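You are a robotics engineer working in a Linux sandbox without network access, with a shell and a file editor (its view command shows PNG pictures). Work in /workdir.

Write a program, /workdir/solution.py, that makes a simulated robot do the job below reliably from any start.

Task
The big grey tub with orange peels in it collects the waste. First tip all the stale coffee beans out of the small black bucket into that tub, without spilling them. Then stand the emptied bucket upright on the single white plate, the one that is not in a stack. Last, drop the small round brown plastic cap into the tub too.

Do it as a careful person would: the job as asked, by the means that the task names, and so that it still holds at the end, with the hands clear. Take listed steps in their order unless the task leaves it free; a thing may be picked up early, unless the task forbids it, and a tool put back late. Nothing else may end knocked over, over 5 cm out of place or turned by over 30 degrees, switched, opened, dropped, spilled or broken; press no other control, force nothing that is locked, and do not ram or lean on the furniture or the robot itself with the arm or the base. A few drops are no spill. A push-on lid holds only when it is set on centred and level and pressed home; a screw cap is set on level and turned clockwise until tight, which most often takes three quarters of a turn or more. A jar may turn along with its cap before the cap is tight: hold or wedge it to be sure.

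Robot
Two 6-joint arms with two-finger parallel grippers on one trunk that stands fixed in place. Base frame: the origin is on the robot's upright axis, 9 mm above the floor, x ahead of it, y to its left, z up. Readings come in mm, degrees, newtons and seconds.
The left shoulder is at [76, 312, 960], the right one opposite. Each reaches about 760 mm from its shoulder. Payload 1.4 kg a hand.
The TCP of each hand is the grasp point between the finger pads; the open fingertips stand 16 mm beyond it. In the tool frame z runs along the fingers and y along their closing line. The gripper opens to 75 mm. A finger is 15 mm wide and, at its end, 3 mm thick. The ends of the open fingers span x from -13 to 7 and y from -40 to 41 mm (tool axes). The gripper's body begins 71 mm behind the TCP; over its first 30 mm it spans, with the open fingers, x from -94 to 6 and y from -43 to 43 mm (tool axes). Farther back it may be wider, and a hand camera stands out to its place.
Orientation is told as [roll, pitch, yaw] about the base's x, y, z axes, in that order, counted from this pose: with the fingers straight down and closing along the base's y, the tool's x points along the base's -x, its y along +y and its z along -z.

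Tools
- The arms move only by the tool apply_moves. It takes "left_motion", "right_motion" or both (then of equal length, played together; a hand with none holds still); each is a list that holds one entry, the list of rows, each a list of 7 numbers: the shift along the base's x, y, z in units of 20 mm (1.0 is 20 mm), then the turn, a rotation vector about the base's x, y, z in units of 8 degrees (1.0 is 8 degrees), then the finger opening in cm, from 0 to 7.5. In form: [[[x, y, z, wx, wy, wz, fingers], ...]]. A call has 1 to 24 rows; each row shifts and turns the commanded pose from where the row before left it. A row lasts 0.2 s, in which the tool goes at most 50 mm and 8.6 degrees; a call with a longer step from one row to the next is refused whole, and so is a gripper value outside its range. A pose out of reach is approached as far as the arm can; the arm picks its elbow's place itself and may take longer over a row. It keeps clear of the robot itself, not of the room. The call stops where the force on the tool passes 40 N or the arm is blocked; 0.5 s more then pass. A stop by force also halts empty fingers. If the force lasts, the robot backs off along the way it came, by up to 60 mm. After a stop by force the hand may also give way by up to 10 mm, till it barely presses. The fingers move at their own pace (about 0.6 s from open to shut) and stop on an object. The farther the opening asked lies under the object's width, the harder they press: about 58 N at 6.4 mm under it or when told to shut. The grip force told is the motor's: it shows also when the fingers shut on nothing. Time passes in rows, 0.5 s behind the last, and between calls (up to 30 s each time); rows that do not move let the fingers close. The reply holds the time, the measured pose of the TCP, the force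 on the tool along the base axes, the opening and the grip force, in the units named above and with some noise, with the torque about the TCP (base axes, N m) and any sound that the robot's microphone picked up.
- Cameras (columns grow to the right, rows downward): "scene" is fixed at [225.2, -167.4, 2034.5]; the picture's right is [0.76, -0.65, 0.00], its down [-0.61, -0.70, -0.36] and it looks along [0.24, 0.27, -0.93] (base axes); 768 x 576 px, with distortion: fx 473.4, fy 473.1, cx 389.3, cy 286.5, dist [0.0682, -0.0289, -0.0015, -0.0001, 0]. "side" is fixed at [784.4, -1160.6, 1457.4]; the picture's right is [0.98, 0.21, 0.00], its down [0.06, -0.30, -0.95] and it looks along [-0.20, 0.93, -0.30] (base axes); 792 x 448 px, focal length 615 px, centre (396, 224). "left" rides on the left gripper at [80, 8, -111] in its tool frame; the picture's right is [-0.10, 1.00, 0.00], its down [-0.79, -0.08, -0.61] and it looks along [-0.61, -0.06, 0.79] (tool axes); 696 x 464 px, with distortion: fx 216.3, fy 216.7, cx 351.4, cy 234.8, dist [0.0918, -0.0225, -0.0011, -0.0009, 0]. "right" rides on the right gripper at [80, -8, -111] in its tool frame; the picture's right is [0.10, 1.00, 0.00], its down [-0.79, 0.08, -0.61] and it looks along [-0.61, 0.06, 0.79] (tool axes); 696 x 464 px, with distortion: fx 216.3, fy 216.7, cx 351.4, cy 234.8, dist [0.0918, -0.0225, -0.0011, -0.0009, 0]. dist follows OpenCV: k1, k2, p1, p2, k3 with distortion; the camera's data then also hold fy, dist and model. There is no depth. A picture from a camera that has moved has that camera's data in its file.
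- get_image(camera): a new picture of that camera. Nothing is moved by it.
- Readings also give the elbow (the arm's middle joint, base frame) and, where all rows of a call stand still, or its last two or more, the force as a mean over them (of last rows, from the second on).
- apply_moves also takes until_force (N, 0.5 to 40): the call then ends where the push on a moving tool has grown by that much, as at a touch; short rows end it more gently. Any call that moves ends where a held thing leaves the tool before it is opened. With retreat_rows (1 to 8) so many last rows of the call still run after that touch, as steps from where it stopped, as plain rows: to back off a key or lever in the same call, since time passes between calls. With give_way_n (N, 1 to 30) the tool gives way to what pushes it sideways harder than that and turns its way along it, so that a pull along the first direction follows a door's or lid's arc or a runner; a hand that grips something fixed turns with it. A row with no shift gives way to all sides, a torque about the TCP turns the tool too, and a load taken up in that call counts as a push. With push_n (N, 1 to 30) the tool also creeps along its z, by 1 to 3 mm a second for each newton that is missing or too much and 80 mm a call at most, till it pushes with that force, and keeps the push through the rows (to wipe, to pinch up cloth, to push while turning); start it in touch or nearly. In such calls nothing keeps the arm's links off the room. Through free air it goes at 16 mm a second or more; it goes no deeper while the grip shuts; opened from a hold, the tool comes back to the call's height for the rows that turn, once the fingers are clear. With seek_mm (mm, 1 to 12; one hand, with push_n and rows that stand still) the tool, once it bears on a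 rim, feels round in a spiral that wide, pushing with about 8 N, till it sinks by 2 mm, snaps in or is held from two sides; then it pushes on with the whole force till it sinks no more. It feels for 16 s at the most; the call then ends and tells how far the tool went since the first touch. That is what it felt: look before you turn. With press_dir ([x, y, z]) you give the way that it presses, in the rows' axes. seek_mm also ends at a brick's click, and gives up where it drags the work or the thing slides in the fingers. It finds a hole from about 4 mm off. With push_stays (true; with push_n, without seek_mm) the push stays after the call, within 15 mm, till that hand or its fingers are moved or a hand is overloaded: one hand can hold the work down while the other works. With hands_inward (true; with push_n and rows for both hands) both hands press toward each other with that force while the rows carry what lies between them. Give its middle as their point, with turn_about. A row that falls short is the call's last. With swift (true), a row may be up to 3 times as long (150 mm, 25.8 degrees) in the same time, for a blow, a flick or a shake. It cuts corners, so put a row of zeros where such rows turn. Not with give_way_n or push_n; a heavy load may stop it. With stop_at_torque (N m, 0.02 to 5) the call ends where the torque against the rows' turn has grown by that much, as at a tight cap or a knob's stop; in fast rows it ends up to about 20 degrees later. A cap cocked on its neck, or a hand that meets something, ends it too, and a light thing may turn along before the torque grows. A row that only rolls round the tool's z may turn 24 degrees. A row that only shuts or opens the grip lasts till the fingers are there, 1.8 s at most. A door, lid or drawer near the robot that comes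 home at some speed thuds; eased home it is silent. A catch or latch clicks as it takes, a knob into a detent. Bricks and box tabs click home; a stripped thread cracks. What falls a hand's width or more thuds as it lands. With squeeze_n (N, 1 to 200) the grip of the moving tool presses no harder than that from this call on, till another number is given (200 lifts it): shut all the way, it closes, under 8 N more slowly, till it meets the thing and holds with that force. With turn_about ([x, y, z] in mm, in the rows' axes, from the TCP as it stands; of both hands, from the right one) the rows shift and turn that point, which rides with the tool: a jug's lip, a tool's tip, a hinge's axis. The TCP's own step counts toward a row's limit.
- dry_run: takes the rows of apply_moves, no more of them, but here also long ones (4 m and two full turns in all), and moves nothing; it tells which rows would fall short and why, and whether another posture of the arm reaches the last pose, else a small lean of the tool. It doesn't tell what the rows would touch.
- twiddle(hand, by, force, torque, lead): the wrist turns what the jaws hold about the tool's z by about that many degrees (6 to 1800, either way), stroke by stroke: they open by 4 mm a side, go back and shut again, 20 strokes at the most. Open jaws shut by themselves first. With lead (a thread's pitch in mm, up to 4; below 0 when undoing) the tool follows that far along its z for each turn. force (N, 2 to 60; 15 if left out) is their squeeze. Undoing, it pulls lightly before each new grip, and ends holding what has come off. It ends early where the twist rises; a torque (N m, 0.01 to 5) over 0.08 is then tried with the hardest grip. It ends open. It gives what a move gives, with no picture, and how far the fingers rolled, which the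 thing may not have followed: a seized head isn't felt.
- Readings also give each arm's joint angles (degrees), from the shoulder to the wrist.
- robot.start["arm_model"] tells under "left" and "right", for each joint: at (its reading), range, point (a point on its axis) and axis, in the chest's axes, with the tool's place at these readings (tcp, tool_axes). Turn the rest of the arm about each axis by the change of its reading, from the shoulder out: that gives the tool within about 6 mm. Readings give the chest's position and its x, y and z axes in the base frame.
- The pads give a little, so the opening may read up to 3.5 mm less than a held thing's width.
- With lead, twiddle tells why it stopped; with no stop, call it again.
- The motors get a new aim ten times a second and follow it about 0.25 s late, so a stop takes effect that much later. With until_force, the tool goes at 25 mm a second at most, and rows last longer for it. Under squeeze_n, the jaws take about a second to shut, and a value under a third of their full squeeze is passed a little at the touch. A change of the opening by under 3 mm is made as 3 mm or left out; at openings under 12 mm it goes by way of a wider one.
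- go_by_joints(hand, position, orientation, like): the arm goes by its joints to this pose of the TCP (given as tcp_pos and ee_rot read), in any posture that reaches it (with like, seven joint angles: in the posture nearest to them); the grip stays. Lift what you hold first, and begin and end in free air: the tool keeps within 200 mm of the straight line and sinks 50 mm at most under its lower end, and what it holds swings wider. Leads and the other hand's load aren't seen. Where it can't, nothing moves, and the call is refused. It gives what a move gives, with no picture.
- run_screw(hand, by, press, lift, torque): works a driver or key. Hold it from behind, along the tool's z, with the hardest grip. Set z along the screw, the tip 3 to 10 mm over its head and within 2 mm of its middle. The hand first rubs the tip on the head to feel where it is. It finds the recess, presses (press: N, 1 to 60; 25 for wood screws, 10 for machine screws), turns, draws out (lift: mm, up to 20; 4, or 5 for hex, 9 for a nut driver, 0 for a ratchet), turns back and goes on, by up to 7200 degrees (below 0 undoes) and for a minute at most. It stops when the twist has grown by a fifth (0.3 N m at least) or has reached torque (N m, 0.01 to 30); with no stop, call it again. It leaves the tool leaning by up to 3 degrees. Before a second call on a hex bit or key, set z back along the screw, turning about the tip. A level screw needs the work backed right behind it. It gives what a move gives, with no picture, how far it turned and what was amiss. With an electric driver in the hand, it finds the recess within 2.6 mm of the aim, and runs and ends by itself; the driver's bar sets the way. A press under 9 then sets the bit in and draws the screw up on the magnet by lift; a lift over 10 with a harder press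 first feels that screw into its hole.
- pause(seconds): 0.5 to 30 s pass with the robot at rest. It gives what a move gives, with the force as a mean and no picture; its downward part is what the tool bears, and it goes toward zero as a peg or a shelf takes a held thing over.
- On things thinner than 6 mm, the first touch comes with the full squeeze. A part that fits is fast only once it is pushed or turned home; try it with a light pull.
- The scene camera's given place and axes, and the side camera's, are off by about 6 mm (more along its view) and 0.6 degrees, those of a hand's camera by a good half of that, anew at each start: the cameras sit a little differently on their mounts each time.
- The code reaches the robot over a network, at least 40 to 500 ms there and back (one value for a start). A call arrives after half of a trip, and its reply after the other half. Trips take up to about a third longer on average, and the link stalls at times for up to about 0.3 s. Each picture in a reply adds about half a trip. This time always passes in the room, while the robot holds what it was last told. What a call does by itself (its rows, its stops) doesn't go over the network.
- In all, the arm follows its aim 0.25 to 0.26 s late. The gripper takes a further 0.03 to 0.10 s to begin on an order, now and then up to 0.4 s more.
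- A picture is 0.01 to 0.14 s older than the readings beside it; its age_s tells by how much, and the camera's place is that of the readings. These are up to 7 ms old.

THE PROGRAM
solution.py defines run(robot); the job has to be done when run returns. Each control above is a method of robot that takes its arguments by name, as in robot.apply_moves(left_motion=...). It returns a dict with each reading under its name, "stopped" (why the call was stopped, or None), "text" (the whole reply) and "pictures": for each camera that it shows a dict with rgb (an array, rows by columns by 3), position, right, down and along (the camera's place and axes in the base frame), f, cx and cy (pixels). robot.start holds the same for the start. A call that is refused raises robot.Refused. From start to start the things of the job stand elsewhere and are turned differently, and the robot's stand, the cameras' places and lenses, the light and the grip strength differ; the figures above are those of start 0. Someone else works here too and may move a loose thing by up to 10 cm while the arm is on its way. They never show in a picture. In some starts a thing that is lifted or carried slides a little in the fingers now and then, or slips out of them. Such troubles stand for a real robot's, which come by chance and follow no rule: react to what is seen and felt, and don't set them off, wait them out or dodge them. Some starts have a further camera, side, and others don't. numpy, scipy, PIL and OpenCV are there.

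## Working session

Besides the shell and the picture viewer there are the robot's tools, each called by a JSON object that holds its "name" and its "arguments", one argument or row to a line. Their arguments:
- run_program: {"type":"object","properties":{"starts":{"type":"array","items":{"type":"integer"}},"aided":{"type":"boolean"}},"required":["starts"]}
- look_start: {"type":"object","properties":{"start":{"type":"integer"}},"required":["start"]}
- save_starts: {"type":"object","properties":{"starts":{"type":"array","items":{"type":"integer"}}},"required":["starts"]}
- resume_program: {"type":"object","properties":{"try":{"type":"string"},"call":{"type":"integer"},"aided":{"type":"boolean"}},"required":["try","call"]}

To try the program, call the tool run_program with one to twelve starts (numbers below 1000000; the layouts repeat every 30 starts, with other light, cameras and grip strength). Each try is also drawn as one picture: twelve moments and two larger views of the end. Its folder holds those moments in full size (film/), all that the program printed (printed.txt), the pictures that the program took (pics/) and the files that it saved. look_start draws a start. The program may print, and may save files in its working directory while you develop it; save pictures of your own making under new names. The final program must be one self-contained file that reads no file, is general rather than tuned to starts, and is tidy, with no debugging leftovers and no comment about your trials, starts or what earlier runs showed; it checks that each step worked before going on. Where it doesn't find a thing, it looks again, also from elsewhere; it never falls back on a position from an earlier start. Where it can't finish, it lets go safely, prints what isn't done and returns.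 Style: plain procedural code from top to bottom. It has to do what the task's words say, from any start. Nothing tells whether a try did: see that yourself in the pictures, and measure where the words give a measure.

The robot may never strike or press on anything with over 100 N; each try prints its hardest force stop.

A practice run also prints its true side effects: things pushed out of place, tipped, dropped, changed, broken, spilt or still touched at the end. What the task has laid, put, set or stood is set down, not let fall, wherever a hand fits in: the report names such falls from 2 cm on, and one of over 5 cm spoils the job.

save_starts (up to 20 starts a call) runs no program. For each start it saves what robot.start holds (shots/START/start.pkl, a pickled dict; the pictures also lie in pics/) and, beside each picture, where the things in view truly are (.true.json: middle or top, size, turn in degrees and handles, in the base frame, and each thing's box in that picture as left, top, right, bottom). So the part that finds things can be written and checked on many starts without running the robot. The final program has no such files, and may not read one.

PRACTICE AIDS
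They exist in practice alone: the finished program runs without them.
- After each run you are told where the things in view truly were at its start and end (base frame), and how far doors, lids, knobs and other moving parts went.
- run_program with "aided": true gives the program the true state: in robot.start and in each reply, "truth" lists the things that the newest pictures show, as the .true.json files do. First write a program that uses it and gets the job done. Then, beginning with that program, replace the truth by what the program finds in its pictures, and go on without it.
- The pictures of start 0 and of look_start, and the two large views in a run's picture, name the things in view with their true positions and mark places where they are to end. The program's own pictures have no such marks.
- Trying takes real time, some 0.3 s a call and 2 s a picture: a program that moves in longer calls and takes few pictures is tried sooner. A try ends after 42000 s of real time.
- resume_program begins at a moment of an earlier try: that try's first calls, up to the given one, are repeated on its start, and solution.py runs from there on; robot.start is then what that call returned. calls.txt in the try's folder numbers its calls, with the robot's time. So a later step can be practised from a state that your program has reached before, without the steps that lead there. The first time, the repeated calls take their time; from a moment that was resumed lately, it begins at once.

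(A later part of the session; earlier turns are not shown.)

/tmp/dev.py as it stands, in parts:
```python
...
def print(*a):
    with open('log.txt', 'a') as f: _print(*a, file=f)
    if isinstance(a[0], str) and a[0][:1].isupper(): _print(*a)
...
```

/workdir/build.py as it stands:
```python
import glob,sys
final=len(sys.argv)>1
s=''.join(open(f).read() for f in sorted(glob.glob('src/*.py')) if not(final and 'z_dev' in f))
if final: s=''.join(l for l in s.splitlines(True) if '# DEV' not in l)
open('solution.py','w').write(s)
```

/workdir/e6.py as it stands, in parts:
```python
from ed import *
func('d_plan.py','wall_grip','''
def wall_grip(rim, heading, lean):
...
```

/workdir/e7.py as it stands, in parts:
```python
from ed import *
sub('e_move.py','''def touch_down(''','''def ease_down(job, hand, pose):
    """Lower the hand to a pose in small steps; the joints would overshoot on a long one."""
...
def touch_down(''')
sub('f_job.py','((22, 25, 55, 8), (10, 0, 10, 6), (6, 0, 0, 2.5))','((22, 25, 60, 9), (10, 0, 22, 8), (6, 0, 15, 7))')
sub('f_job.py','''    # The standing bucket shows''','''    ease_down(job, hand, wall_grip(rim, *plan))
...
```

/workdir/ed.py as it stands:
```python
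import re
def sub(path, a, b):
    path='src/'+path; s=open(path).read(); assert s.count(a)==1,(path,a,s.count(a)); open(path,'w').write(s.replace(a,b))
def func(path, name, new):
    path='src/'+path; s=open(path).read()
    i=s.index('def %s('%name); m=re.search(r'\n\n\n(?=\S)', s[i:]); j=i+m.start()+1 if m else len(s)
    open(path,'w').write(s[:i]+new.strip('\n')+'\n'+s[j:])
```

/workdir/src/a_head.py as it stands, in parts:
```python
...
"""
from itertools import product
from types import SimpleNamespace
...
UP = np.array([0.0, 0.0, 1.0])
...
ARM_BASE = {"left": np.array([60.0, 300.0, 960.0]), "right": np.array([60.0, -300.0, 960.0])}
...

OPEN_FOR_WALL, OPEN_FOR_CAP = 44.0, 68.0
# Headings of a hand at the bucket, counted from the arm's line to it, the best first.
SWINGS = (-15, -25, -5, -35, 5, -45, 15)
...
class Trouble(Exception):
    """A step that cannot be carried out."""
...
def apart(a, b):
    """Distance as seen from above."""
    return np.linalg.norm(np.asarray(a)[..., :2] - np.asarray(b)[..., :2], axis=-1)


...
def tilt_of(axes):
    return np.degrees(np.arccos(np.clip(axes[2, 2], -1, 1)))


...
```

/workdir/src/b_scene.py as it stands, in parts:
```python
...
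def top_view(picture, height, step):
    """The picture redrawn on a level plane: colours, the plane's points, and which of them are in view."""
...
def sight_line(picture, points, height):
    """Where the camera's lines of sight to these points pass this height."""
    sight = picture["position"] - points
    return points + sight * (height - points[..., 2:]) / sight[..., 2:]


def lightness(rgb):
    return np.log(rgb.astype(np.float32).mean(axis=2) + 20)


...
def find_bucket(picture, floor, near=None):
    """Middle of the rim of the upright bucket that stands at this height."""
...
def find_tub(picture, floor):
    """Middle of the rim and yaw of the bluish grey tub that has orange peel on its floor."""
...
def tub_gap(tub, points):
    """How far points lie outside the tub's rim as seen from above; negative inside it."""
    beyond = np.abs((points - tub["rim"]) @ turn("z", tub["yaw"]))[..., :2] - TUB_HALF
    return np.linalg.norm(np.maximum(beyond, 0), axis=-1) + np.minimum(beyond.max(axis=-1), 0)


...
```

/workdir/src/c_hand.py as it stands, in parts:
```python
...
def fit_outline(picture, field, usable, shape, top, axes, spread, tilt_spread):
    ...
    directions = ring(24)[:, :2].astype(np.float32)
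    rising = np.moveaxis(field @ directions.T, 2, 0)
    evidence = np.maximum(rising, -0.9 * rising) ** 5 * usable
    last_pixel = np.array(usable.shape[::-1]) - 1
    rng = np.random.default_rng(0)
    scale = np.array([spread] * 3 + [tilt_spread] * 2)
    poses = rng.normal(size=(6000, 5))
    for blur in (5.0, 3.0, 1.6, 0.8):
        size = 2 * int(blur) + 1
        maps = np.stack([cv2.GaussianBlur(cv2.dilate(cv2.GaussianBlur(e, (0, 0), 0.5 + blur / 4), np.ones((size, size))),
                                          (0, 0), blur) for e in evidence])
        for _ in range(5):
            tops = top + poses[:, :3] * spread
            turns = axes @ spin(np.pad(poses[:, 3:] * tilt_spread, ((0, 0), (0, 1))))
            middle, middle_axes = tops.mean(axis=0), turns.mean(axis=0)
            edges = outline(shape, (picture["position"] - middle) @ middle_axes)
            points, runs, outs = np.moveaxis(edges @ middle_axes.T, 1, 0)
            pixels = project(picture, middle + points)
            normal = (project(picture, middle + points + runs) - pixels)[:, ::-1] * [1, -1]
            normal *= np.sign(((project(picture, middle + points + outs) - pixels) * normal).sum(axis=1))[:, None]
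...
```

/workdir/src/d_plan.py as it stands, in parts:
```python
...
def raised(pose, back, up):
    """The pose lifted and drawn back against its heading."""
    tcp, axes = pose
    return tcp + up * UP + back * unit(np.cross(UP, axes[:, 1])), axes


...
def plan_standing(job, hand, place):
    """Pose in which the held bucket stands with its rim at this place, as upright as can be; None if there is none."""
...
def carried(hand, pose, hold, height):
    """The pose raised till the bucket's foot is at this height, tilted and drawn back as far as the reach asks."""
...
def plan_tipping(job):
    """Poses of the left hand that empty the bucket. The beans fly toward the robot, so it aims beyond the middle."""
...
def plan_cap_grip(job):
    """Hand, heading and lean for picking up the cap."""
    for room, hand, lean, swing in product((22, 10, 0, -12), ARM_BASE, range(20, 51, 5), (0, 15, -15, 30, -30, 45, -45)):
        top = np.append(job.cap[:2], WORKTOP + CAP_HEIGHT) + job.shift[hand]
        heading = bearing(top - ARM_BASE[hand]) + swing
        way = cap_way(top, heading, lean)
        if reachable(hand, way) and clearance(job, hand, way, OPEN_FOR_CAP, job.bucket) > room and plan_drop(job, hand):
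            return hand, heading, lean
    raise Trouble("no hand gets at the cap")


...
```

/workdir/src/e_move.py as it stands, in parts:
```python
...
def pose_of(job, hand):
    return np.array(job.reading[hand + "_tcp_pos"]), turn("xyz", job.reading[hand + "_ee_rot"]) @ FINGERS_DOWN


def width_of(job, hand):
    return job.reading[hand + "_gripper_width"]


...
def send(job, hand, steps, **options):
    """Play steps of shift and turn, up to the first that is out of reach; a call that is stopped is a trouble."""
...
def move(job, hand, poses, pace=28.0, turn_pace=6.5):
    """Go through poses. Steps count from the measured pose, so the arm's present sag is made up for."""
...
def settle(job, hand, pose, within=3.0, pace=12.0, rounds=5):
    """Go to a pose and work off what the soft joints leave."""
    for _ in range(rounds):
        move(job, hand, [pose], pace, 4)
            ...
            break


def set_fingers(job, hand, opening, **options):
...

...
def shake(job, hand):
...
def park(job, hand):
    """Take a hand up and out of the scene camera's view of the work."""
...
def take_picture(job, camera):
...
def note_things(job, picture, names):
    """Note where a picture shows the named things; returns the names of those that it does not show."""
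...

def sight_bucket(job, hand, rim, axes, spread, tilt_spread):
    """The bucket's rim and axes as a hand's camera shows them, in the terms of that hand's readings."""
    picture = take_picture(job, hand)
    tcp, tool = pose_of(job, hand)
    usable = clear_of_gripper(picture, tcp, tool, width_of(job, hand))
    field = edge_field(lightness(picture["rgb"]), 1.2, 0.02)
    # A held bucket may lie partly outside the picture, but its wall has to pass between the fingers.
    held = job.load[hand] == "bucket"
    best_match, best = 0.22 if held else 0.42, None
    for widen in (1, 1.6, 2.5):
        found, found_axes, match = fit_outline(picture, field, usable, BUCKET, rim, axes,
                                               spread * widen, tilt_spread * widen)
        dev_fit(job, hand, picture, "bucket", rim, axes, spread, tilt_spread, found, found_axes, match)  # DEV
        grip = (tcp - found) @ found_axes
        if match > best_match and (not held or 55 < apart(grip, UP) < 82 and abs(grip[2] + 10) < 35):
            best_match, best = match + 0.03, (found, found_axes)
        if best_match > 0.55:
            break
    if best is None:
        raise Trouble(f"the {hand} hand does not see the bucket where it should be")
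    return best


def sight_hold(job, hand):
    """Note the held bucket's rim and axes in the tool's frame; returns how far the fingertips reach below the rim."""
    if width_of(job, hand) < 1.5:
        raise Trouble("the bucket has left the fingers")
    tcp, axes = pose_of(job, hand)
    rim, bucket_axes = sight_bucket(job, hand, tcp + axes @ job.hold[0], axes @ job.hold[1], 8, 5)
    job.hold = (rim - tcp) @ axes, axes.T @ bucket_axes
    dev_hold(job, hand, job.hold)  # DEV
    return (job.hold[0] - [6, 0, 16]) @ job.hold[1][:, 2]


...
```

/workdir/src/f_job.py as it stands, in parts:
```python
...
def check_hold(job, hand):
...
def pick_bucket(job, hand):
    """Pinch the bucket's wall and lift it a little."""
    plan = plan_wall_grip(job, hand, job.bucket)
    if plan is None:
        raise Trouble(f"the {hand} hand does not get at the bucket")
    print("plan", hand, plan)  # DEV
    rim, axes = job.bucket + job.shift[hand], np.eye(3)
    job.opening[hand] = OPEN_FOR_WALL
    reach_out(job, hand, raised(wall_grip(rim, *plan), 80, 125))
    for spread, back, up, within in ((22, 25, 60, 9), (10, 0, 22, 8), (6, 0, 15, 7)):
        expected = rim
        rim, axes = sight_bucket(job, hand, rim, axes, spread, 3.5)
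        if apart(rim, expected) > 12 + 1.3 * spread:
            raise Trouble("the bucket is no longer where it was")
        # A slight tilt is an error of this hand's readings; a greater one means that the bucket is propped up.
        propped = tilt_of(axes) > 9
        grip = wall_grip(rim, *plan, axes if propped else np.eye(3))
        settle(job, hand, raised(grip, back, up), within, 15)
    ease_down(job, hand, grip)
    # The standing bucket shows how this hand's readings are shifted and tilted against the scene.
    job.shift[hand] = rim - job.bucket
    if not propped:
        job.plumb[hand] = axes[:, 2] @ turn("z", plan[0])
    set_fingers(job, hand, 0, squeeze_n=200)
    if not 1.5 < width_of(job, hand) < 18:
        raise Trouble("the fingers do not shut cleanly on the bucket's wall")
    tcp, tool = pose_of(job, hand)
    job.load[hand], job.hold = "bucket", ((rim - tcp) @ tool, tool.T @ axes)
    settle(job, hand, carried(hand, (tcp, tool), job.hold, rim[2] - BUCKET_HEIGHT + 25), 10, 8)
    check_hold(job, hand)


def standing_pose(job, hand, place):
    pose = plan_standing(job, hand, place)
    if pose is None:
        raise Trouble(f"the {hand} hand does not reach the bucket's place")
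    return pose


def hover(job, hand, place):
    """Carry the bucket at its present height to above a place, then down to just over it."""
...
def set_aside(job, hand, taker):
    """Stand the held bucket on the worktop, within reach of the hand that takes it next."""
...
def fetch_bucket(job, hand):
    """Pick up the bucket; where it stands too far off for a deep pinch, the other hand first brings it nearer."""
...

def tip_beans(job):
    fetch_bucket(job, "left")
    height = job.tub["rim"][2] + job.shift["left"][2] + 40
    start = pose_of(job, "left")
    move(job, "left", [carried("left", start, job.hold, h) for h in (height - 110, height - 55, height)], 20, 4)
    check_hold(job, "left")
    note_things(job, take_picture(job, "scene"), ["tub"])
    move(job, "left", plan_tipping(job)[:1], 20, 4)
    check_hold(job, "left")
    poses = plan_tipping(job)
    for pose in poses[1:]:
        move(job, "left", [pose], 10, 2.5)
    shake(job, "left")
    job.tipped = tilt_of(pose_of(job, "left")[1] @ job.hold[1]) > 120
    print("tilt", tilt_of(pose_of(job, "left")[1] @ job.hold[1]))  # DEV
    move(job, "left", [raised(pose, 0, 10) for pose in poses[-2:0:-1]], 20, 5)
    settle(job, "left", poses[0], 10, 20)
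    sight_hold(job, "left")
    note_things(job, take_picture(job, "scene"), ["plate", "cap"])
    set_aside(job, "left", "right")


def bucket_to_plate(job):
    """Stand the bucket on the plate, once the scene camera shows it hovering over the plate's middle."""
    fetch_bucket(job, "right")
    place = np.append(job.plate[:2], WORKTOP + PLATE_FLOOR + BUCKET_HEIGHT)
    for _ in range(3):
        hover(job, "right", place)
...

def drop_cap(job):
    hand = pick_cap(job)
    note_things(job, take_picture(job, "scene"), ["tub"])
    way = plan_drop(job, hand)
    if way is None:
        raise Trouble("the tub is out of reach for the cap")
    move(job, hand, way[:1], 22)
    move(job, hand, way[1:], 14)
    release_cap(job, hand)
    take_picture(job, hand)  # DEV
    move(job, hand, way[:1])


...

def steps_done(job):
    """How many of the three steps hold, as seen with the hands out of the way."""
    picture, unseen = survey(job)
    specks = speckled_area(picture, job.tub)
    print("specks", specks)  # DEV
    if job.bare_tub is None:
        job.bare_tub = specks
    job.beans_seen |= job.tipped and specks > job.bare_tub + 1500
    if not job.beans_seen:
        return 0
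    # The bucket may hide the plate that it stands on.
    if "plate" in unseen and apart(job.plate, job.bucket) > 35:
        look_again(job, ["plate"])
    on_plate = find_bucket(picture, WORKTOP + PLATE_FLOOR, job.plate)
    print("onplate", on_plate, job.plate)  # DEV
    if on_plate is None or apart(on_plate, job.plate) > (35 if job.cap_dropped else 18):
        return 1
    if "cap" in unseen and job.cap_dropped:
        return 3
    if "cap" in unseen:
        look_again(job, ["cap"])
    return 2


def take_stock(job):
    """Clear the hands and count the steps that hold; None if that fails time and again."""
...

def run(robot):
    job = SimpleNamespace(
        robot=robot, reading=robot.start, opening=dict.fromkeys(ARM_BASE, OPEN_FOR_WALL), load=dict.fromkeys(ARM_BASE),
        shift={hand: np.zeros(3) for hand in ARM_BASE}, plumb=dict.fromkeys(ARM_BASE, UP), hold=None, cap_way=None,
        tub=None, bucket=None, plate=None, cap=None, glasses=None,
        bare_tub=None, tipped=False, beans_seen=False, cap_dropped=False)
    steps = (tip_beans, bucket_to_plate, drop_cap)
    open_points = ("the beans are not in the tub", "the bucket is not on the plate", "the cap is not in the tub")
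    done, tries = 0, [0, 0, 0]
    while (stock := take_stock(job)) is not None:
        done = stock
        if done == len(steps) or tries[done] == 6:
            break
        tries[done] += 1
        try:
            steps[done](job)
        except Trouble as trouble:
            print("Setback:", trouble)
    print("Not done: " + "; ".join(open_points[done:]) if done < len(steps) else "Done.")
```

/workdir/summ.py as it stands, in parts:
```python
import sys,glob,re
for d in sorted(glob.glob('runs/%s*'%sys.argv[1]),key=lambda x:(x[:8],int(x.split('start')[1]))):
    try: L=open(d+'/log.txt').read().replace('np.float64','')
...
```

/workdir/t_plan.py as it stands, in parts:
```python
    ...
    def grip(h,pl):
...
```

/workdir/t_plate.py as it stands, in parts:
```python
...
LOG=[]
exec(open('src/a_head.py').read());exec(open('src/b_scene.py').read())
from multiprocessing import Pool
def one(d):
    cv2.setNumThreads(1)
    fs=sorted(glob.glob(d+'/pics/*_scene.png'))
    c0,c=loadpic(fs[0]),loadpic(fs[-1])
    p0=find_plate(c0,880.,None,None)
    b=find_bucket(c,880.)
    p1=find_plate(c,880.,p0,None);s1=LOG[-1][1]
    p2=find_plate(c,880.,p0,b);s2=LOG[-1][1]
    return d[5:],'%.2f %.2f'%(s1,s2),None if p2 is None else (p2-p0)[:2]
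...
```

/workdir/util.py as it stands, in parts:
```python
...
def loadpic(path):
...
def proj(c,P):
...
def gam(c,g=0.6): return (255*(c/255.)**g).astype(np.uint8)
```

```bash
cd /workdir && python3 summ.py 018; for s in 55 44; do echo == $s; grep -n -B9 -A5 "Setback" runs/018_start$s/log.txt | cut -c1-200 | sed 's/np.float64//g'; done
```

```text
018_start27 lean ['l54', 'r45'] w ['11.5', '5.4', '38.2', '0.0'] depth [28, 28, 28, 28, 27, 25] specks [312, 9048, 9080, 8252] capm ['0.38', '0.37'] bm 0.54 pl 0.44 oor 0 t 197.5
018_start32 lean ['r50', 'l54', 'r45'] w ['11.6', '8.6', '4.2', '38.2', '0.0'] depth [29, 30, 31, 32, 31, 23, 31] specks [812, 9452, 9468, 9088] capm ['0.33', '0.26'] bm 0.43 pl 0.51 oor 0 t 292.3
018_start38 lean ['l63', 'r45'] w ['12.4', '9.6', '38.4', '0.0'] depth [29, 30, 31, 29, 28, 28] specks [664, 8272, 8256, 7908] capm ['0.33', '0.28'] bm 0.36 pl 0.41 oor 0 t 229.0
018_start40 lean ['l54', 'r45'] w ['4.1', '4.1', '38.2', '0.0'] depth [27, 26, 25, 25, 32, 32] specks [776, 10024, 9932, 9828] capm ['0.37', '0.37'] bm 0.56 pl 0.6 oor 0 t 218.3
018_start44 lean ['l54', 'r45', 'r45', 'r45'] w ['11.0', '7.0', '10.2', '8.8', '38.5', '0.0'] depth [33, 33, 33, 32, 28, 29, 27, 25, 26] specks [824, 9388, 9220, 9408, 9248, 9920] capm ['0.38', '0.35'] bm 0.48 pl 0.45 oor 0 t 290.6
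018_start52 lean ['r63', 'l60', 'r54'] w ['11.5', '11.8', '4.3', '38.4', '0.5'] depth [31, 28, 27, 28, 28, 30, 29] specks [1324, 10372, 10292, 10284] capm ['0.36', '0.30'] bm 0.21 pl 0.45 oor 0 t 241.2
018_start55 lean ['l66', 'l66', 'r50'] w ['6.0', '5.0', '38.2', '0.0'] depth [28, 24, 19, 23, 29, 30] specks [1612, 1592, 12312, 12300, 12696] capm ['0.35', '0.33'] bm 0.38 pl 0.3 oor 0 t 244.6
018_start59 lean ['l63', 'r50'] w ['8.3', '9.9', '38.4', '0.0'] depth [32, 33, 32, 28, 32, 31] specks [476, 8692, 8760, 9088] capm ['0.37', '0.36'] bm 0.19 pl 0.58 oor 0 t 204.8
== 55
13-fit 1 bucket left [ 665.1   -4.8 1021.1] moved [-4.9  3.2 23.1] tilt [-1.7  2.7] match 0.75
14-  mv 24.1 left [ 614.8  -43.6 1075. ] err [3.  0.7 3.8] [-0.5 -0.6 -0.1] F [-13.5, 7.8, -6.3] w 43.9 [29 46 43 25 78 -5]
15-  pic left ([663.0, 12.0, 947.0], 0, [888.0, 1006.0]) ([505.0, 22.0, 897.0], 0, [888.0, 906.0])
16-fit 2 bucket left [ 663.3   -2.1 1019.9] moved [-1.8  2.7 -1.2] tilt [-1.5  2.7] match 0.70
17-  mv 26.7 left [ 627.5  -58.  1031.3] err [-1.1  0.2 -0.7] [ 0.3  0.5 -0.3] F [-5.6, 3.2, -2.3] w 43.9 [30 51 42 22 79 -5]
18-  pic left ([663.0, 12.0, 947.0], 0, [888.0, 1006.0]) ([505.0, 22.0, 897.0], 0, [888.0, 906.0])
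19-fit 3 bucket left [ 662.8    0.1 1019.5] moved [-0.6  2.2 -0.4] tilt [-0.8  2.2] match 0.42
20-fit 4 bucket left [ 662.6    0.4 1019.7] moved [-0.8  2.4 -0.2] tilt [-1.1  2.1] match 0.42
21-fit 5 bucket left [ 670.8   -8.9 1020.7] moved [ 7.5 -6.8  0.8] tilt [0.2 0.8] match 0.38
22:Setback: the left hand does not see the bucket where it should be
23-  mv 30.4 left [ 590.8  -37.8 1094.1] err [  3.2  -5.  -15.9] [ 0.5  0.8 -0.1] F [6.8, -2.4, -0.1] w 43.9 [30 41 44 31 79 -5]
24-  mv 37.7 left [ 237.6  512.8 1170.9] err [-2.4 -1.7 10.9] [ 0.7 -0.4 -0.6] F [1.5, -0.3, -0.2] w 43.9 [-50 -21  86  65  90  -1]
25-  pic scene ([663.0, 12.0, 947.0], 0, [888.0, 1006.0]) ([505.0, 22.0, 897.0], 0, [888.0, 906.0])
26-found tub {'rim': array([ 593.,  326., 1040.]), 'yaw': (10.5)} [('fit', 0.38), ('tub', 0.8)]
27-found bucket [670.  -8. 998.] [('tub', 0.8), ('bucket', 0.79)]
== 44
96-   ease [ 0.6 -0.2  2.7]
97-   ease [ 0.4 -0.3  1.3]
98-  fingers right 0 7.0 60.1 [ 547.8 -125.4  987. ]
99-  mv 128.5 right [ 543.8 -127.6 1003.6] err [ -4.   -2.2 -10.1] [-0.6  1.4  0.1] F [-4.7, -1.2, -3.8] w 7.0 [21 24 78 34 96  6]
100-  mv 129.6 right [ 545.9 -126.2 1011.3] err [-1.9 -0.8 -2.4] [-0.2  0.8 -0.1] F [-0.7, -0.3, -1.2] w 7.0 [21 24 76 35 96  7]
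101-  pic right ([523.0, -58.0, 970.0], 1, [910.0, 1031.0]) ([378.0, -43.0, 897.0], 0, [888.0, 906.0])
102-fit 17 bucket right [ 528.2  -66.  1023.9] moved [-3.5 -3.4  1.6] tilt [3.8 1.6] match 0.59
103-hold right [ -5.4  62.5 -12.4] up [-75.   1. -66.] depth 28.1 w 7.0
104-  !! 132.6 stopped in row 6 (right hand) the held thing left the tool; the commanded pose is now the measured one
105:Setback: stopped in row 6 (right hand): the held thing left the tool; the commanded pose is now the measured one
106-  fingers right 44.0 44.2 0.1 [ 533.3 -170.6 1055.7]
107-  mv 135.3 right [ 504.2 -180.  1102.1] err [ 2.4 -0.8 -8. ] [-0.3  0.9 -0. ] F [-0.6, -0.3, -5.4] w 44.2 [17 14 70 51 97  7]
108-  mv 139.7 right [ 235.  -511.9 1165.9] err [-5.   2.6  5.9] [ 0.  -0.3 -0.2] F [1.4, 1.9, -1.6] w 44.2 [-51 -21  88  65  89   0]
109-  pic scene ([554.0, -139.0, 947.0], 0, [888.0, 1006.0]) ([378.0, -43.0, 897.0], 0, [888.0, 906.0])
110-found tub {'rim': array([ 566.,  281., 1040.]), 'yaw': (-85.5)} [('fit', 0.59), ('tub', 0.79)]
```

```bash
cd /workdir && cat > inside.py <<'EOF'
import glob,sys
from util import *
LOG=[]
exec(open('src/a_head.py').read());exec(open('src/b_scene.py').read())
T=[]
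for d in sorted(glob.glob('runs/%s*'%sys.argv[1])):
    fs=sorted(glob.glob(d+'/pics/*_scene.png'))
    if len(fs)<4: continue
    P=[]
    for f in (fs[0],fs[-1]):
        c=loadpic(f);b=find_bucket(c,880.)
        u,v=proj(c,b-[0,0,40]).astype(int)
        im=c['rgb'][v-38:v+38,u-38:u+38,::-1].astype(np.float32)
        P.append(cv2.resize(gam(np.clip(im*3.5,0,255),.6),None,fx=2,fy=2,interpolation=cv2.INTER_CUBIC))
    im=np.hstack(P);cv2.putText(im,d[5:],(2,12),0,.45,(0,0,255),1);T.append(im)
while len(T)%5:T.append(T[0]*0)
cv2.imwrite('v/a.jpg',np.vstack([np.hstack(T[i:i+5]) for i in range(0,len(T),5)]))
EOF
python3 inside.py "01[568]"
```

```text
(no output)
```

View /workdir/v/a.jpg

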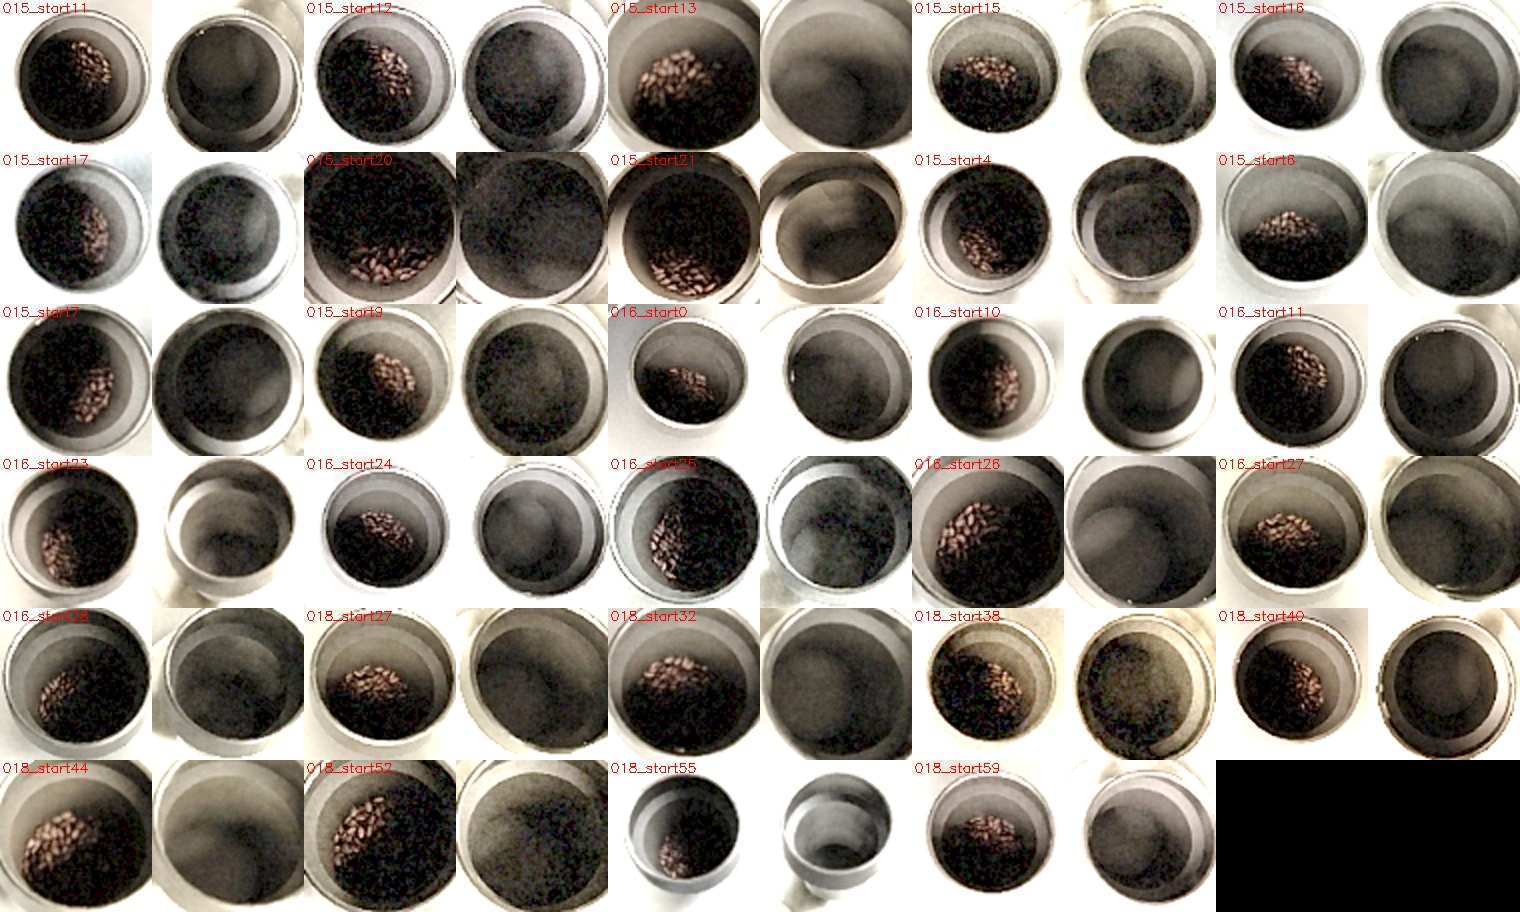

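```bash
cd /workdir && cat > stray.py <<'EOF'
import glob,sys
from util import *
LOG=[]
exec(open('src/a_head.py').read());exec(open('src/b_scene.py').read())
T=[]
for d in sorted(glob.glob('runs/%s*'%sys.argv[1])):
    fs=sorted(glob.glob(d+'/pics/*_scene.png'))
    if len(fs)<4: continue
    a,b=loadpic(fs[1]),loadpic(fs[-1])
    tub=find_tub(b,880.)
    ra,pts,seen=top_view(a,885.,2.);rb=top_view(b,885.,2.)[0]
    df=cv2.GaussianBlur(lightness(rb)-lightness(ra),(0,0),1.)
    bh=cv2.morphologyEx(df,cv2.MORPH_BLACKHAT,np.ones((11,11)))
    out=(tub_gap(tub,sight_line(b,pts,1040.))>-15)&seen
    n,lab,st,cen=cv2.connectedComponentsWithStats((bh>.2).astype(np.uint8))
    c=[cen[i].astype(int) for i in range(1,n) if 4<=st[i,4]<=60 and max(st[i,2:4])<=10 and out[int(cen[i][1]),int(cen[i][0])] and abs(np.median(df[max(0,int(cen[i][1])-9):int(cen[i][1])+9,max(0,int(cen[i][0])-9):int(cen[i][0])+9]))<.15]
    print(d[5:],[pts[v,u][:2].tolist() for u,v in c])
    for u,v in c:
        x,y=proj(b,pts[v,u]).astype(int)
        im=np.hstack([cv2.resize(cv2.getRectSubPix(gam(k['rgb'][:,:,::-1],.7),(40,40),(float(x),float(y))),None,fx=2.5,fy=2.5) for k in (a,b)]);cv2.putText(im,d[5:],(2,12),0,.4,(0,0,255),1);T.append(im)
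while len(T)%7:T.append(T[0]*0)
if T: cv2.imwrite('v/a.jpg',np.vstack([np.hstack(T[i:i+7]) for i in range(0,len(T),7)]))
EOF
python3 stray.py "01[568]" | grep -v "\[\]"
```

```text
015_start13 [[220.0, 596.0], [254.0, 624.0]]
015_start15 [[202.0, 628.0], [200.0, 768.0], [218.0, 796.0], [220.0, 676.0], [226.0, 628.0], [238.0, 758.0], [246.0, 736.0], [252.0, 682.0], [262.0, 756.0], [280.0, 746.0]]
015_start16 [[200.0, 712.0], [206.0, 708.0]]
015_start17 [[220.0, -30.0]]
015_start6 [[210.0, 630.0], [240.0, 752.0], [450.0, 20.0]]
015_start9 [[528.0, 156.0]]
016_start0 [[200.0, 794.0], [224.0, 714.0], [248.0, 694.0], [256.0, 712.0], [266.0, 740.0]]
016_start11 [[474.0, -416.0]]
016_start24 [[202.0, 582.0], [200.0, 748.0], [206.0, 792.0], [204.0, 672.0], [250.0, 736.0], [264.0, 682.0], [282.0, 702.0], [710.0, -130.0]]
016_start27 [[200.0, -518.0], [202.0, 650.0], [202.0, 698.0], [202.0, 722.0], [212.0, -526.0], [212.0, 686.0], [224.0, -544.0], [262.0, -626.0], [270.0, -578.0], [266.0, 704.0], [280.0, 706.0], [282.0, -598.0], [284.0, 676.0], [286.0, 664.0], [294.0, -672.0], [298.0, 680.0], [308.0, -696.0], [306.0, 654.0], [310.0, 702.0], [320.0, -698.0], [328.0, -692.0], [336.0, 712.0], [344.0, 796.0], [346.0, -700.0], [350.0, 786.0], [362.0, 780.0], [366.0, 792.0], [580.0, -394.0]]
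016_start28 [[202.0, -698.0], [206.0, 536.0], [202.0, 564.0], [214.0, -700.0], [226.0, 578.0], [256.0, 552.0], [262.0, 578.0], [278.0, 622.0]]
018_start27 [[202.0, 650.0], [202.0, 700.0], [228.0, 744.0], [232.0, -558.0], [250.0, 706.0], [256.0, -698.0], [270.0, -578.0], [276.0, 718.0], [288.0, 664.0], [288.0, 742.0], [288.0, 758.0], [298.0, -654.0], [300.0, 684.0], [306.0, 654.0], [322.0, -698.0], [338.0, 712.0], [346.0, -700.0], [348.0, -682.0], [350.0, 770.0], [350.0, 784.0], [356.0, 796.0], [358.0, -686.0], [360.0, 776.0], [366.0, -698.0], [586.0, -388.0]]
018_start38 [[220.0, -106.0], [732.0, 148.0]]
018_start40 [[200.0, 744.0], [202.0, 796.0]]
018_start55 [[200.0, 448.0], [210.0, 466.0], [210.0, 486.0]]
```

View /workdir/v/a.jpg

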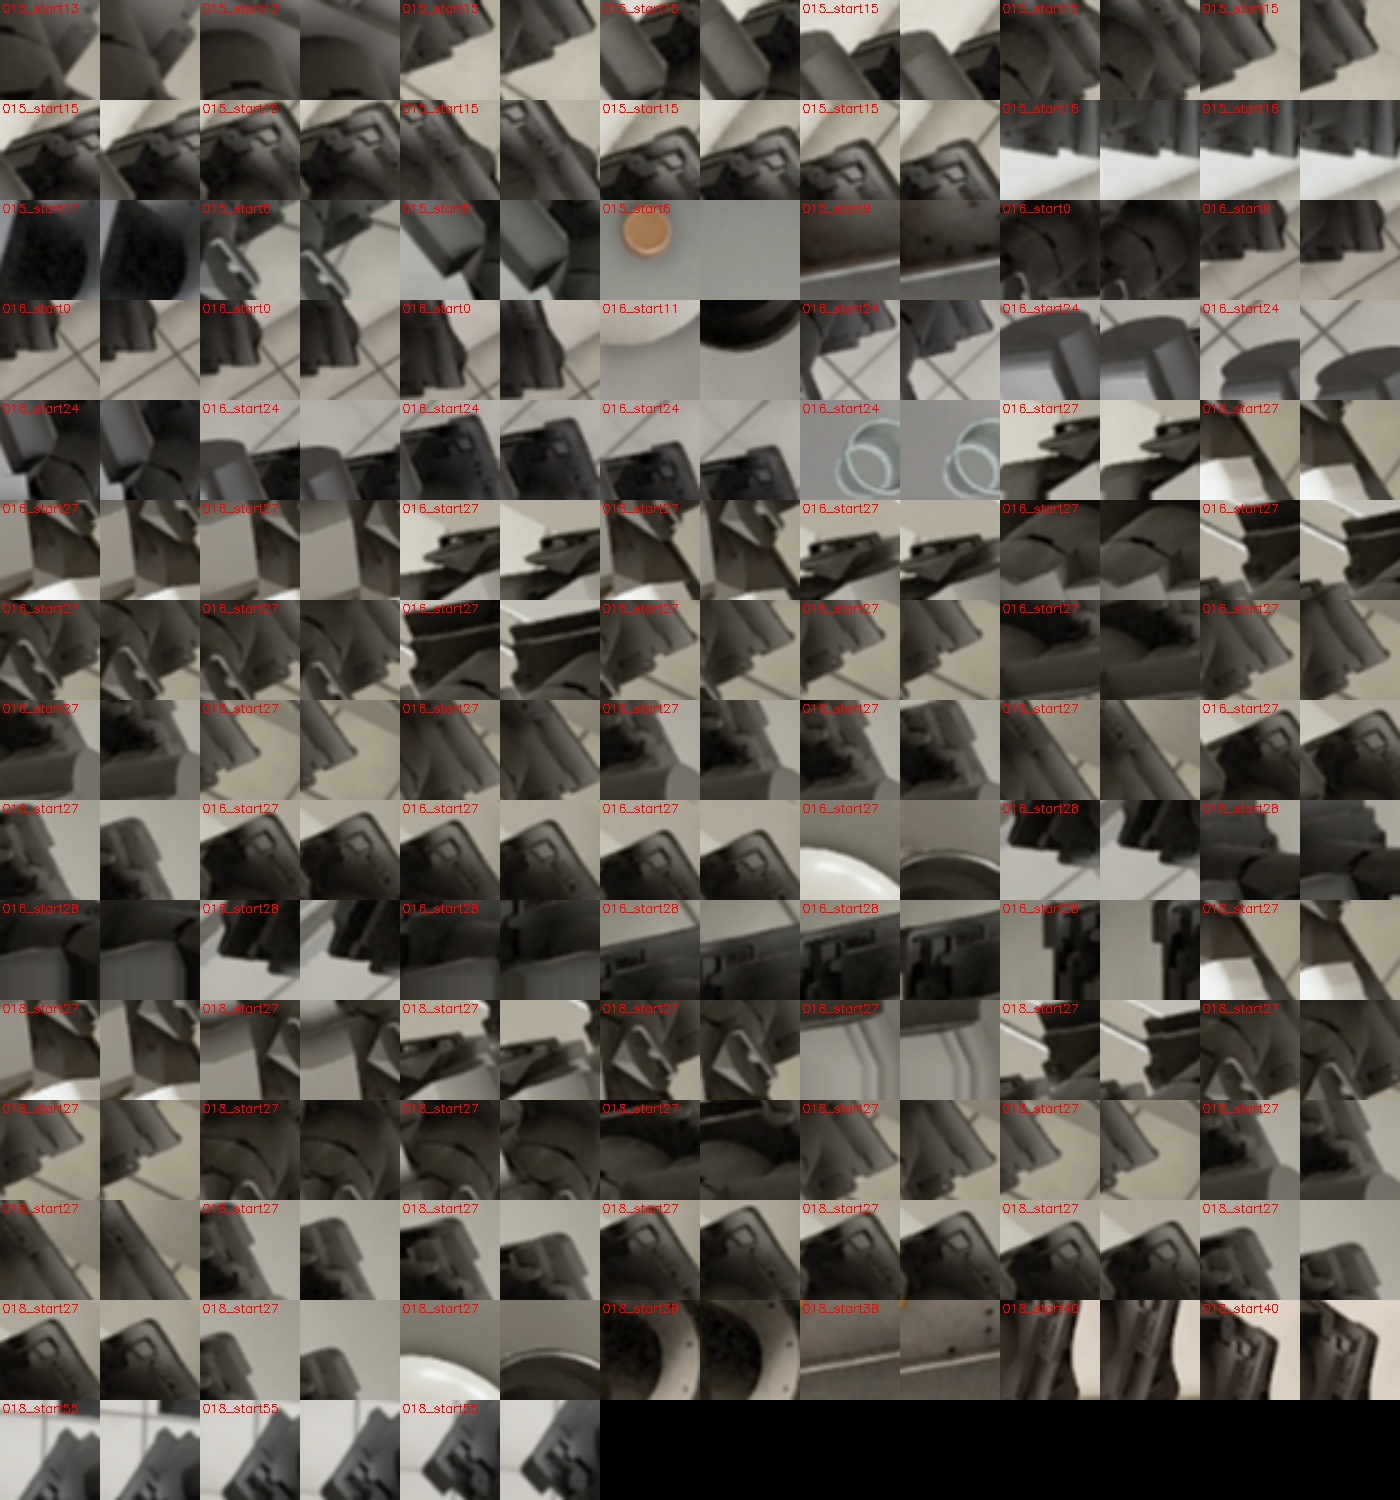

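```bash
cd /workdir && python3 -c "
from util import *
import glob
ims=[]
for f in sorted(glob.glob('runs/016_start24/pics/*_scene.png'))[1:6]:
    c=loadpic(f)
    u,v=proj(c,[660,-100,930]).astype(int)
    im=cv2.resize(c['rgb'][v-75:v+75,u-75:u+75,::-1],None,fx=2,fy=2,interpolation=cv2.INTER_CUBIC);cv2.putText(im,f[-13:],(2,12),0,.4,(0,0,255),1);ims.append(im)
cv2.imwrite('v/a.png',np.hstack(ims))
"
```

```text
(no output)
```

View /workdir/v/a.png

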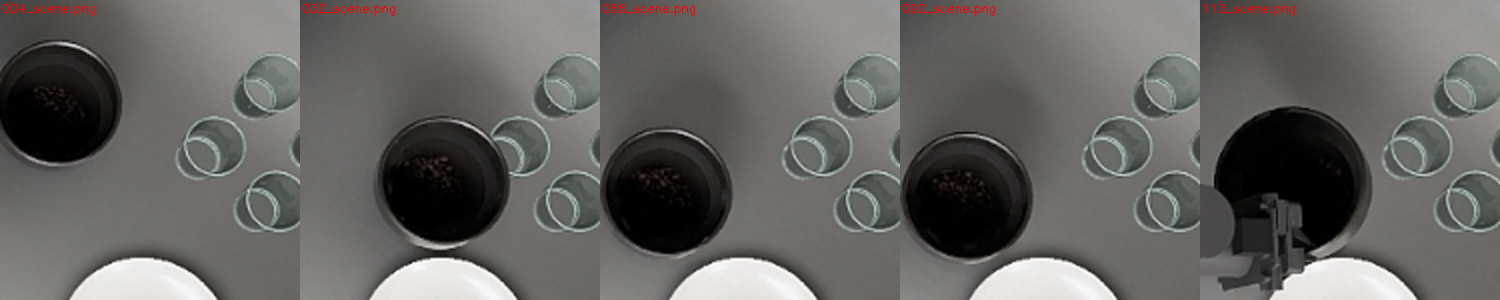

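```bash
cd /workdir && ls shots | sort -n | tr '\n' ' ' && python3 - <<'EOF'
from ed import *
sub('e_move.py','def sight_bucket(job, hand, rim, axes, spread, tilt_spread):','def sight_bucket(job, hand, rim, axes, spread, tilt_spread, least_match):')
sub('e_move.py','''    # A held bucket may lie partly outside the picture, but its wall has to pass between the fingers.
    held = job.load[hand] == "bucket"
    best_match, best = 0.22 if held else 0.42, None
''','''    best_match, best = least_match, None
''')
sub('e_move.py','''        if match > best_match and (not held or 55 < apart(grip, UP) < 82 and abs(grip[2] + 10) < 35):
''','''        wall_between_fingers = 55 < np.hypot(*grip[:2]) < 82 and abs(grip[2] + 10) < 35
        if match > best_match and (wall_between_fingers or job.load[hand] != "bucket"):
''')
sub('e_move.py','axes @ job.hold[1], 8, 5)','axes @ job.hold[1], 8, 5, 0.22)')
sub('f_job.py','for spread, back, up, within in ((22, 25, 60, 9), (10, 0, 22, 8), (6, 0, 15, 7)):','for spread, least_match, back, up, within in ((22, 0.42, 25, 60, 9), (10, 0.38, 0, 22, 8), (6, 0.33, 0, 15, 7)):')
sub('f_job.py','axes, spread, 3.5)','axes, spread, 3.5, least_match)')
sub('f_job.py','''    tcp, tool = pose_of(job, hand)
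    job.load[hand], job.hold = "bucket", ((rim - tcp) @ tool, tool.T @ axes)
    settle(job, hand, carried(hand, (tcp, tool), job.hold,''','''    tcp, tool = job.pickup = pose_of(job, hand)
    job.load[hand], job.hold = "bucket", ((rim - tcp) @ tool, tool.T @ axes)
    settle(job, hand, carried(hand, job.pickup, job.hold,''')
func('f_job.py','standing_pose','''
def standing_pose(job, hand, place):
    """Pose that stands the held bucket at a place. It can always go back the way it was picked up."""
    pose = plan_standing(job, hand, place)
    if pose is None and apart(place, job.bucket) > 1:
        raise Trouble(f"the {hand} hand does not reach the bucket's place")
    return pose or job.pickup
''')
func('f_job.py','tip_beans','''
def tip_beans(job):
    """Empty the bucket over the tub and stand it where the right hand can take it."""
    fetch_bucket(job, "left")
    height = job.tub["rim"][2] + job.shift["left"][2] + 40
    lifted = pose_of(job, "left")
    move(job, "left", [carried("left", lifted, job.hold, h) for h in (height - 110, height - 55, height)], 20, 4)
    check_hold(job, "left")
    note_things(job, take_picture(job, "scene"), ["tub"])
    move(job, "left", plan_tipping(job)[:1], 20, 4)
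    check_hold(job, "left")
    upright, *tilted = plan_tipping(job)
    way_back = [upright]
    try:
        for pose in tilted:
            move(job, "left", [pose], 10, 2.5)
            way_back.insert(0, raised(pose, 0, 10))
        shake(job, "left")
        job.tipped = tilt_of(pose_of(job, "left")[1] @ job.hold[1]) > 120
        print("tilt", tilt_of(pose_of(job, "left")[1] @ job.hold[1]))  # DEV
    finally:
        move(job, "left", way_back, 20, 5)
    settle(job, "left", upright, 10, 20)
    sight_hold(job, "left")
    note_things(job, take_picture(job, "scene"), ["plate", "cap"])
    set_aside(job, "left", "right")
''')
sub('f_job.py','''def drop_cap(job):
''','''def drop_cap(job):
    """Carry the cap into the tub and let it go there."""
''')
sub('f_job.py','''def steps_done(job):''','''def let_go(job, hand):
    """Last resort for a hand that is still loaded: lower it where it is till it bears, and open it."""
    with suppress(Trouble):
        send(job, hand, [np.append(-10 * UP, np.zeros(3))] * 24, until_force=20)
    with suppress(Trouble):
        set_fingers(job, hand, min(width_of(job, hand) + 30, 75))
        park(job, hand)


def steps_done(job):''')
sub('a_head.py','from itertools import product','from contextlib import suppress\nfrom itertools import product')
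func('f_job.py','run','''
def run(robot):
    job = SimpleNamespace(
        robot=robot, reading=robot.start,
        # For each hand: the opening asked of it, what it holds, and its readings' shift and tilt against the scene.
        opening=dict.fromkeys(ARM_BASE, OPEN_FOR_WALL), load=dict.fromkeys(ARM_BASE),
        shift={hand: np.zeros(3) for hand in ARM_BASE}, plumb=dict.fromkeys(ARM_BASE, UP),
        # How the bucket sits in the fingers, and the poses in which bucket and cap were picked up.
        hold=None, pickup=None, cap_way=None,
        # Where the things were last seen, and what has been achieved.
        tub=None, bucket=None, plate=None, cap=None, glasses=None,
        bare_tub=None, tipped=False, beans_seen=False, cap_dropped=False)
    steps = (tip_beans, bucket_to_plate, drop_cap)
    open_points = ("the beans are not in the tub", "the bucket is not on the plate", "the cap is not in the tub")
    done, attempts = 0, [0, 0, 0]
    while (stock := take_stock(job)) is not None:
        done = stock
        if done == len(steps) or attempts[done] == ATTEMPTS_PER_STEP:
            break
        attempts[done] += 1
        try:
            steps[done](job)
        except Trouble as trouble:
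            print("Setback:", trouble)
    for hand in ARM_BASE:
        if job.load[hand]:
            let_go(job, hand)
    print("Not done: " + "; ".join(open_points[done:]) if done < len(steps) else "Done.")
''')
sub('a_head.py','OPEN_FOR_WALL, OPEN_FOR_CAP = 44.0, 68.0\n','ATTEMPTS_PER_STEP = 6\nOPEN_FOR_WALL, OPEN_FOR_CAP = 44.0, 68.0\n')
sub('c_hand.py','''        size = 2 * int(blur) + 1
        maps = np.stack([cv2.GaussianBlur(cv2.dilate(cv2.GaussianBlur(e, (0, 0), 0.5 + blur / 4), np.ones((size, size))),
                                          (0, 0), blur) for e in evidence])
''','''        square = np.ones((2 * int(blur) + 1,) * 2)
        widened = [cv2.dilate(cv2.GaussianBlur(image, (0, 0), 0.5 + blur / 4), square) for image in evidence]
        maps = np.stack([cv2.GaussianBlur(image, (0, 0), blur) for image in widened])
''')
sub('d_plan.py','''    for room, hand, lean, swing in product((22, 10, 0, -12), ARM_BASE, range(20, 51, 5), (0, 15, -15, 30, -30, 45, -45)):
''','''    swings = sorted(range(45, -46, -15), key=abs)
    for room, hand, lean, swing in product((22, 10, 0, -12), ARM_BASE, range(20, 51, 5), swings):
''')
EOF
python3 build.py final; awk 'length>120' solution.py; python3 -c "import solution"; grep -h "^tilt" runs/01[568]*/log.txt | sort -k2 -n | sed -n '1,3p;$p'
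```

```text
0 1 2 3 4 5 6 7 8 9 10 11 12 13 14 15 16 17 18 19 20 21 22 23 24 25 26 27 28 29 30 31 32 33 34 35 36 37 38 39 tilt 131.55988037929126
tilt 134.33393834803437
tilt 134.97367858328874
tilt 139.75165651056616
```

{"name": "save_starts", "arguments": {
  "starts": [200,201,202,203,204,205,206,207,208,209,210,211,212,213,214,215,216,217,218,219]
}}

```text
shots/200: start.pkl, pics/000_scene.true.json, pics/000_right.true.json, pics/000_left.true.json, pics/000_side.true.json
shots/201: start.pkl, pics/000_scene.true.json, pics/000_right.true.json, pics/000_left.true.json, pics/000_side.true.json
shots/202: start.pkl, pics/000_scene.true.json, pics/000_right.true.json, pics/000_left.true.json, pics/000_side.true.json
shots/203: start.pkl, pics/000_scene.true.json, pics/000_right.true.json, pics/000_left.true.json, pics/000_side.true.json
shots/204: start.pkl, pics/000_scene.true.json, pics/000_right.true.json, pics/000_left.true.json, pics/000_side.true.json
shots/205: start.pkl, pics/000_scene.true.json, pics/000_right.true.json, pics/000_left.true.json, pics/000_side.true.json
shots/206: start.pkl, pics/000_scene.true.json, pics/000_right.true.json, pics/000_left.true.json, pics/000_side.true.json
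shots/207: start.pkl, pics/000_scene.true.json, pics/000_right.true.json, pics/000_left.true.json, pics/000_side.true.json
shots/208: start.pkl, pics/000_scene.true.json, pics/000_right.true.json, pics/000_left.true.json, pics/000_side.true.json
shots/209: start.pkl, pics/000_scene.true.json, pics/000_right.true.json, pics/000_left.true.json, pics/000_side.true.json
shots/210: start.pkl, pics/000_scene.true.json, pics/000_right.true.json, pics/000_left.true.json, pics/000_side.true.json
shots/211: start.pkl, pics/000_scene.true.json, pics/000_right.true.json, pics/000_left.true.json, pics/000_side.true.json
shots/212: start.pkl, pics/000_scene.true.json, pics/000_right.true.json, pics/000_left.true.json, pics/000_side.true.json
shots/213: start.pkl, pics/000_scene.true.json, pics/000_right.true.json, pics/000_left.true.json, pics/000_side.true.json
shots/214: start.pkl, pics/000_scene.true.json, pics/000_right.true.json, pics/000_left.true.json, pics/000_side.true.json
shots/215: start.pkl, pics/000_scene.true.json, pics/000_right.true.json, pics/000_left.true.json, pics/000_side.true.json
shots/216: start.pkl, pics/000_scene.true.json, pics/000_right.true.json, pics/000_left.true.json, pics/000_side.true.json
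shots/217: start.pkl, pics/000_scene.true.json, pics/000_right.true.json, pics/000_left.true.json, pics/000_side.true.json
shots/218: start.pkl, pics/000_scene.true.json, pics/000_right.true.json, pics/000_left.true.json, pics/000_side.true.json
shots/219: start.pkl, pics/000_scene.true.json, pics/000_right.true.json, pics/000_left.true.json, pics/000_side.true.json
```

{"name": "save_starts", "arguments": {
  "starts": [220,221,222,223,224,225,226,227,228,229,230,231,232,233,234,235,236,237,238,239]
}}

```text
shots/220: start.pkl, pics/000_scene.true.json, pics/000_right.true.json, pics/000_left.true.json, pics/000_side.true.json
shots/221: start.pkl, pics/000_scene.true.json, pics/000_right.true.json, pics/000_left.true.json, pics/000_side.true.json
shots/222: start.pkl, pics/000_scene.true.json, pics/000_right.true.json, pics/000_left.true.json, pics/000_side.true.json
shots/223: start.pkl, pics/000_scene.true.json, pics/000_right.true.json, pics/000_left.true.json, pics/000_side.true.json
shots/224: start.pkl, pics/000_scene.true.json, pics/000_right.true.json, pics/000_left.true.json, pics/000_side.true.json
shots/225: start.pkl, pics/000_scene.true.json, pics/000_right.true.json, pics/000_left.true.json, pics/000_side.true.json
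shots/226: start.pkl, pics/000_scene.true.json, pics/000_right.true.json, pics/000_left.true.json, pics/000_side.true.json
shots/227: start.pkl, pics/000_scene.true.json, pics/000_right.true.json, pics/000_left.true.json, pics/000_side.true.json
shots/228: start.pkl, pics/000_scene.true.json, pics/000_right.true.json, pics/000_left.true.json, pics/000_side.true.json
shots/229: start.pkl, pics/000_scene.true.json, pics/000_right.true.json, pics/000_left.true.json, pics/000_side.true.json
shots/230: start.pkl, pics/000_scene.true.json, pics/000_right.true.json, pics/000_left.true.json, pics/000_side.true.json
shots/231: start.pkl, pics/000_scene.true.json, pics/000_right.true.json, pics/000_left.true.json, pics/000_side.true.json
shots/232: start.pkl, pics/000_scene.true.json, pics/000_right.true.json, pics/000_left.true.json, pics/000_side.true.json
shots/233: start.pkl, pics/000_scene.true.json, pics/000_right.true.json, pics/000_left.true.json, pics/000_side.true.json
shots/234: start.pkl, pics/000_scene.true.json, pics/000_right.true.json, pics/000_left.true.json, pics/000_side.true.json
shots/235: start.pkl, pics/000_scene.true.json, pics/000_right.true.json, pics/000_left.true.json, pics/000_side.true.json
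shots/236: start.pkl, pics/000_scene.true.json, pics/000_right.true.json, pics/000_left.true.json, pics/000_side.true.json
shots/237: start.pkl, pics/000_scene.true.json, pics/000_right.true.json, pics/000_left.true.json, pics/000_side.true.json
shots/238: start.pkl, pics/000_scene.true.json, pics/000_right.true.json, pics/000_left.true.json, pics/000_side.true.json
shots/239: start.pkl, pics/000_scene.true.json, pics/000_right.true.json, pics/000_left.true.json, pics/000_side.true.json
```

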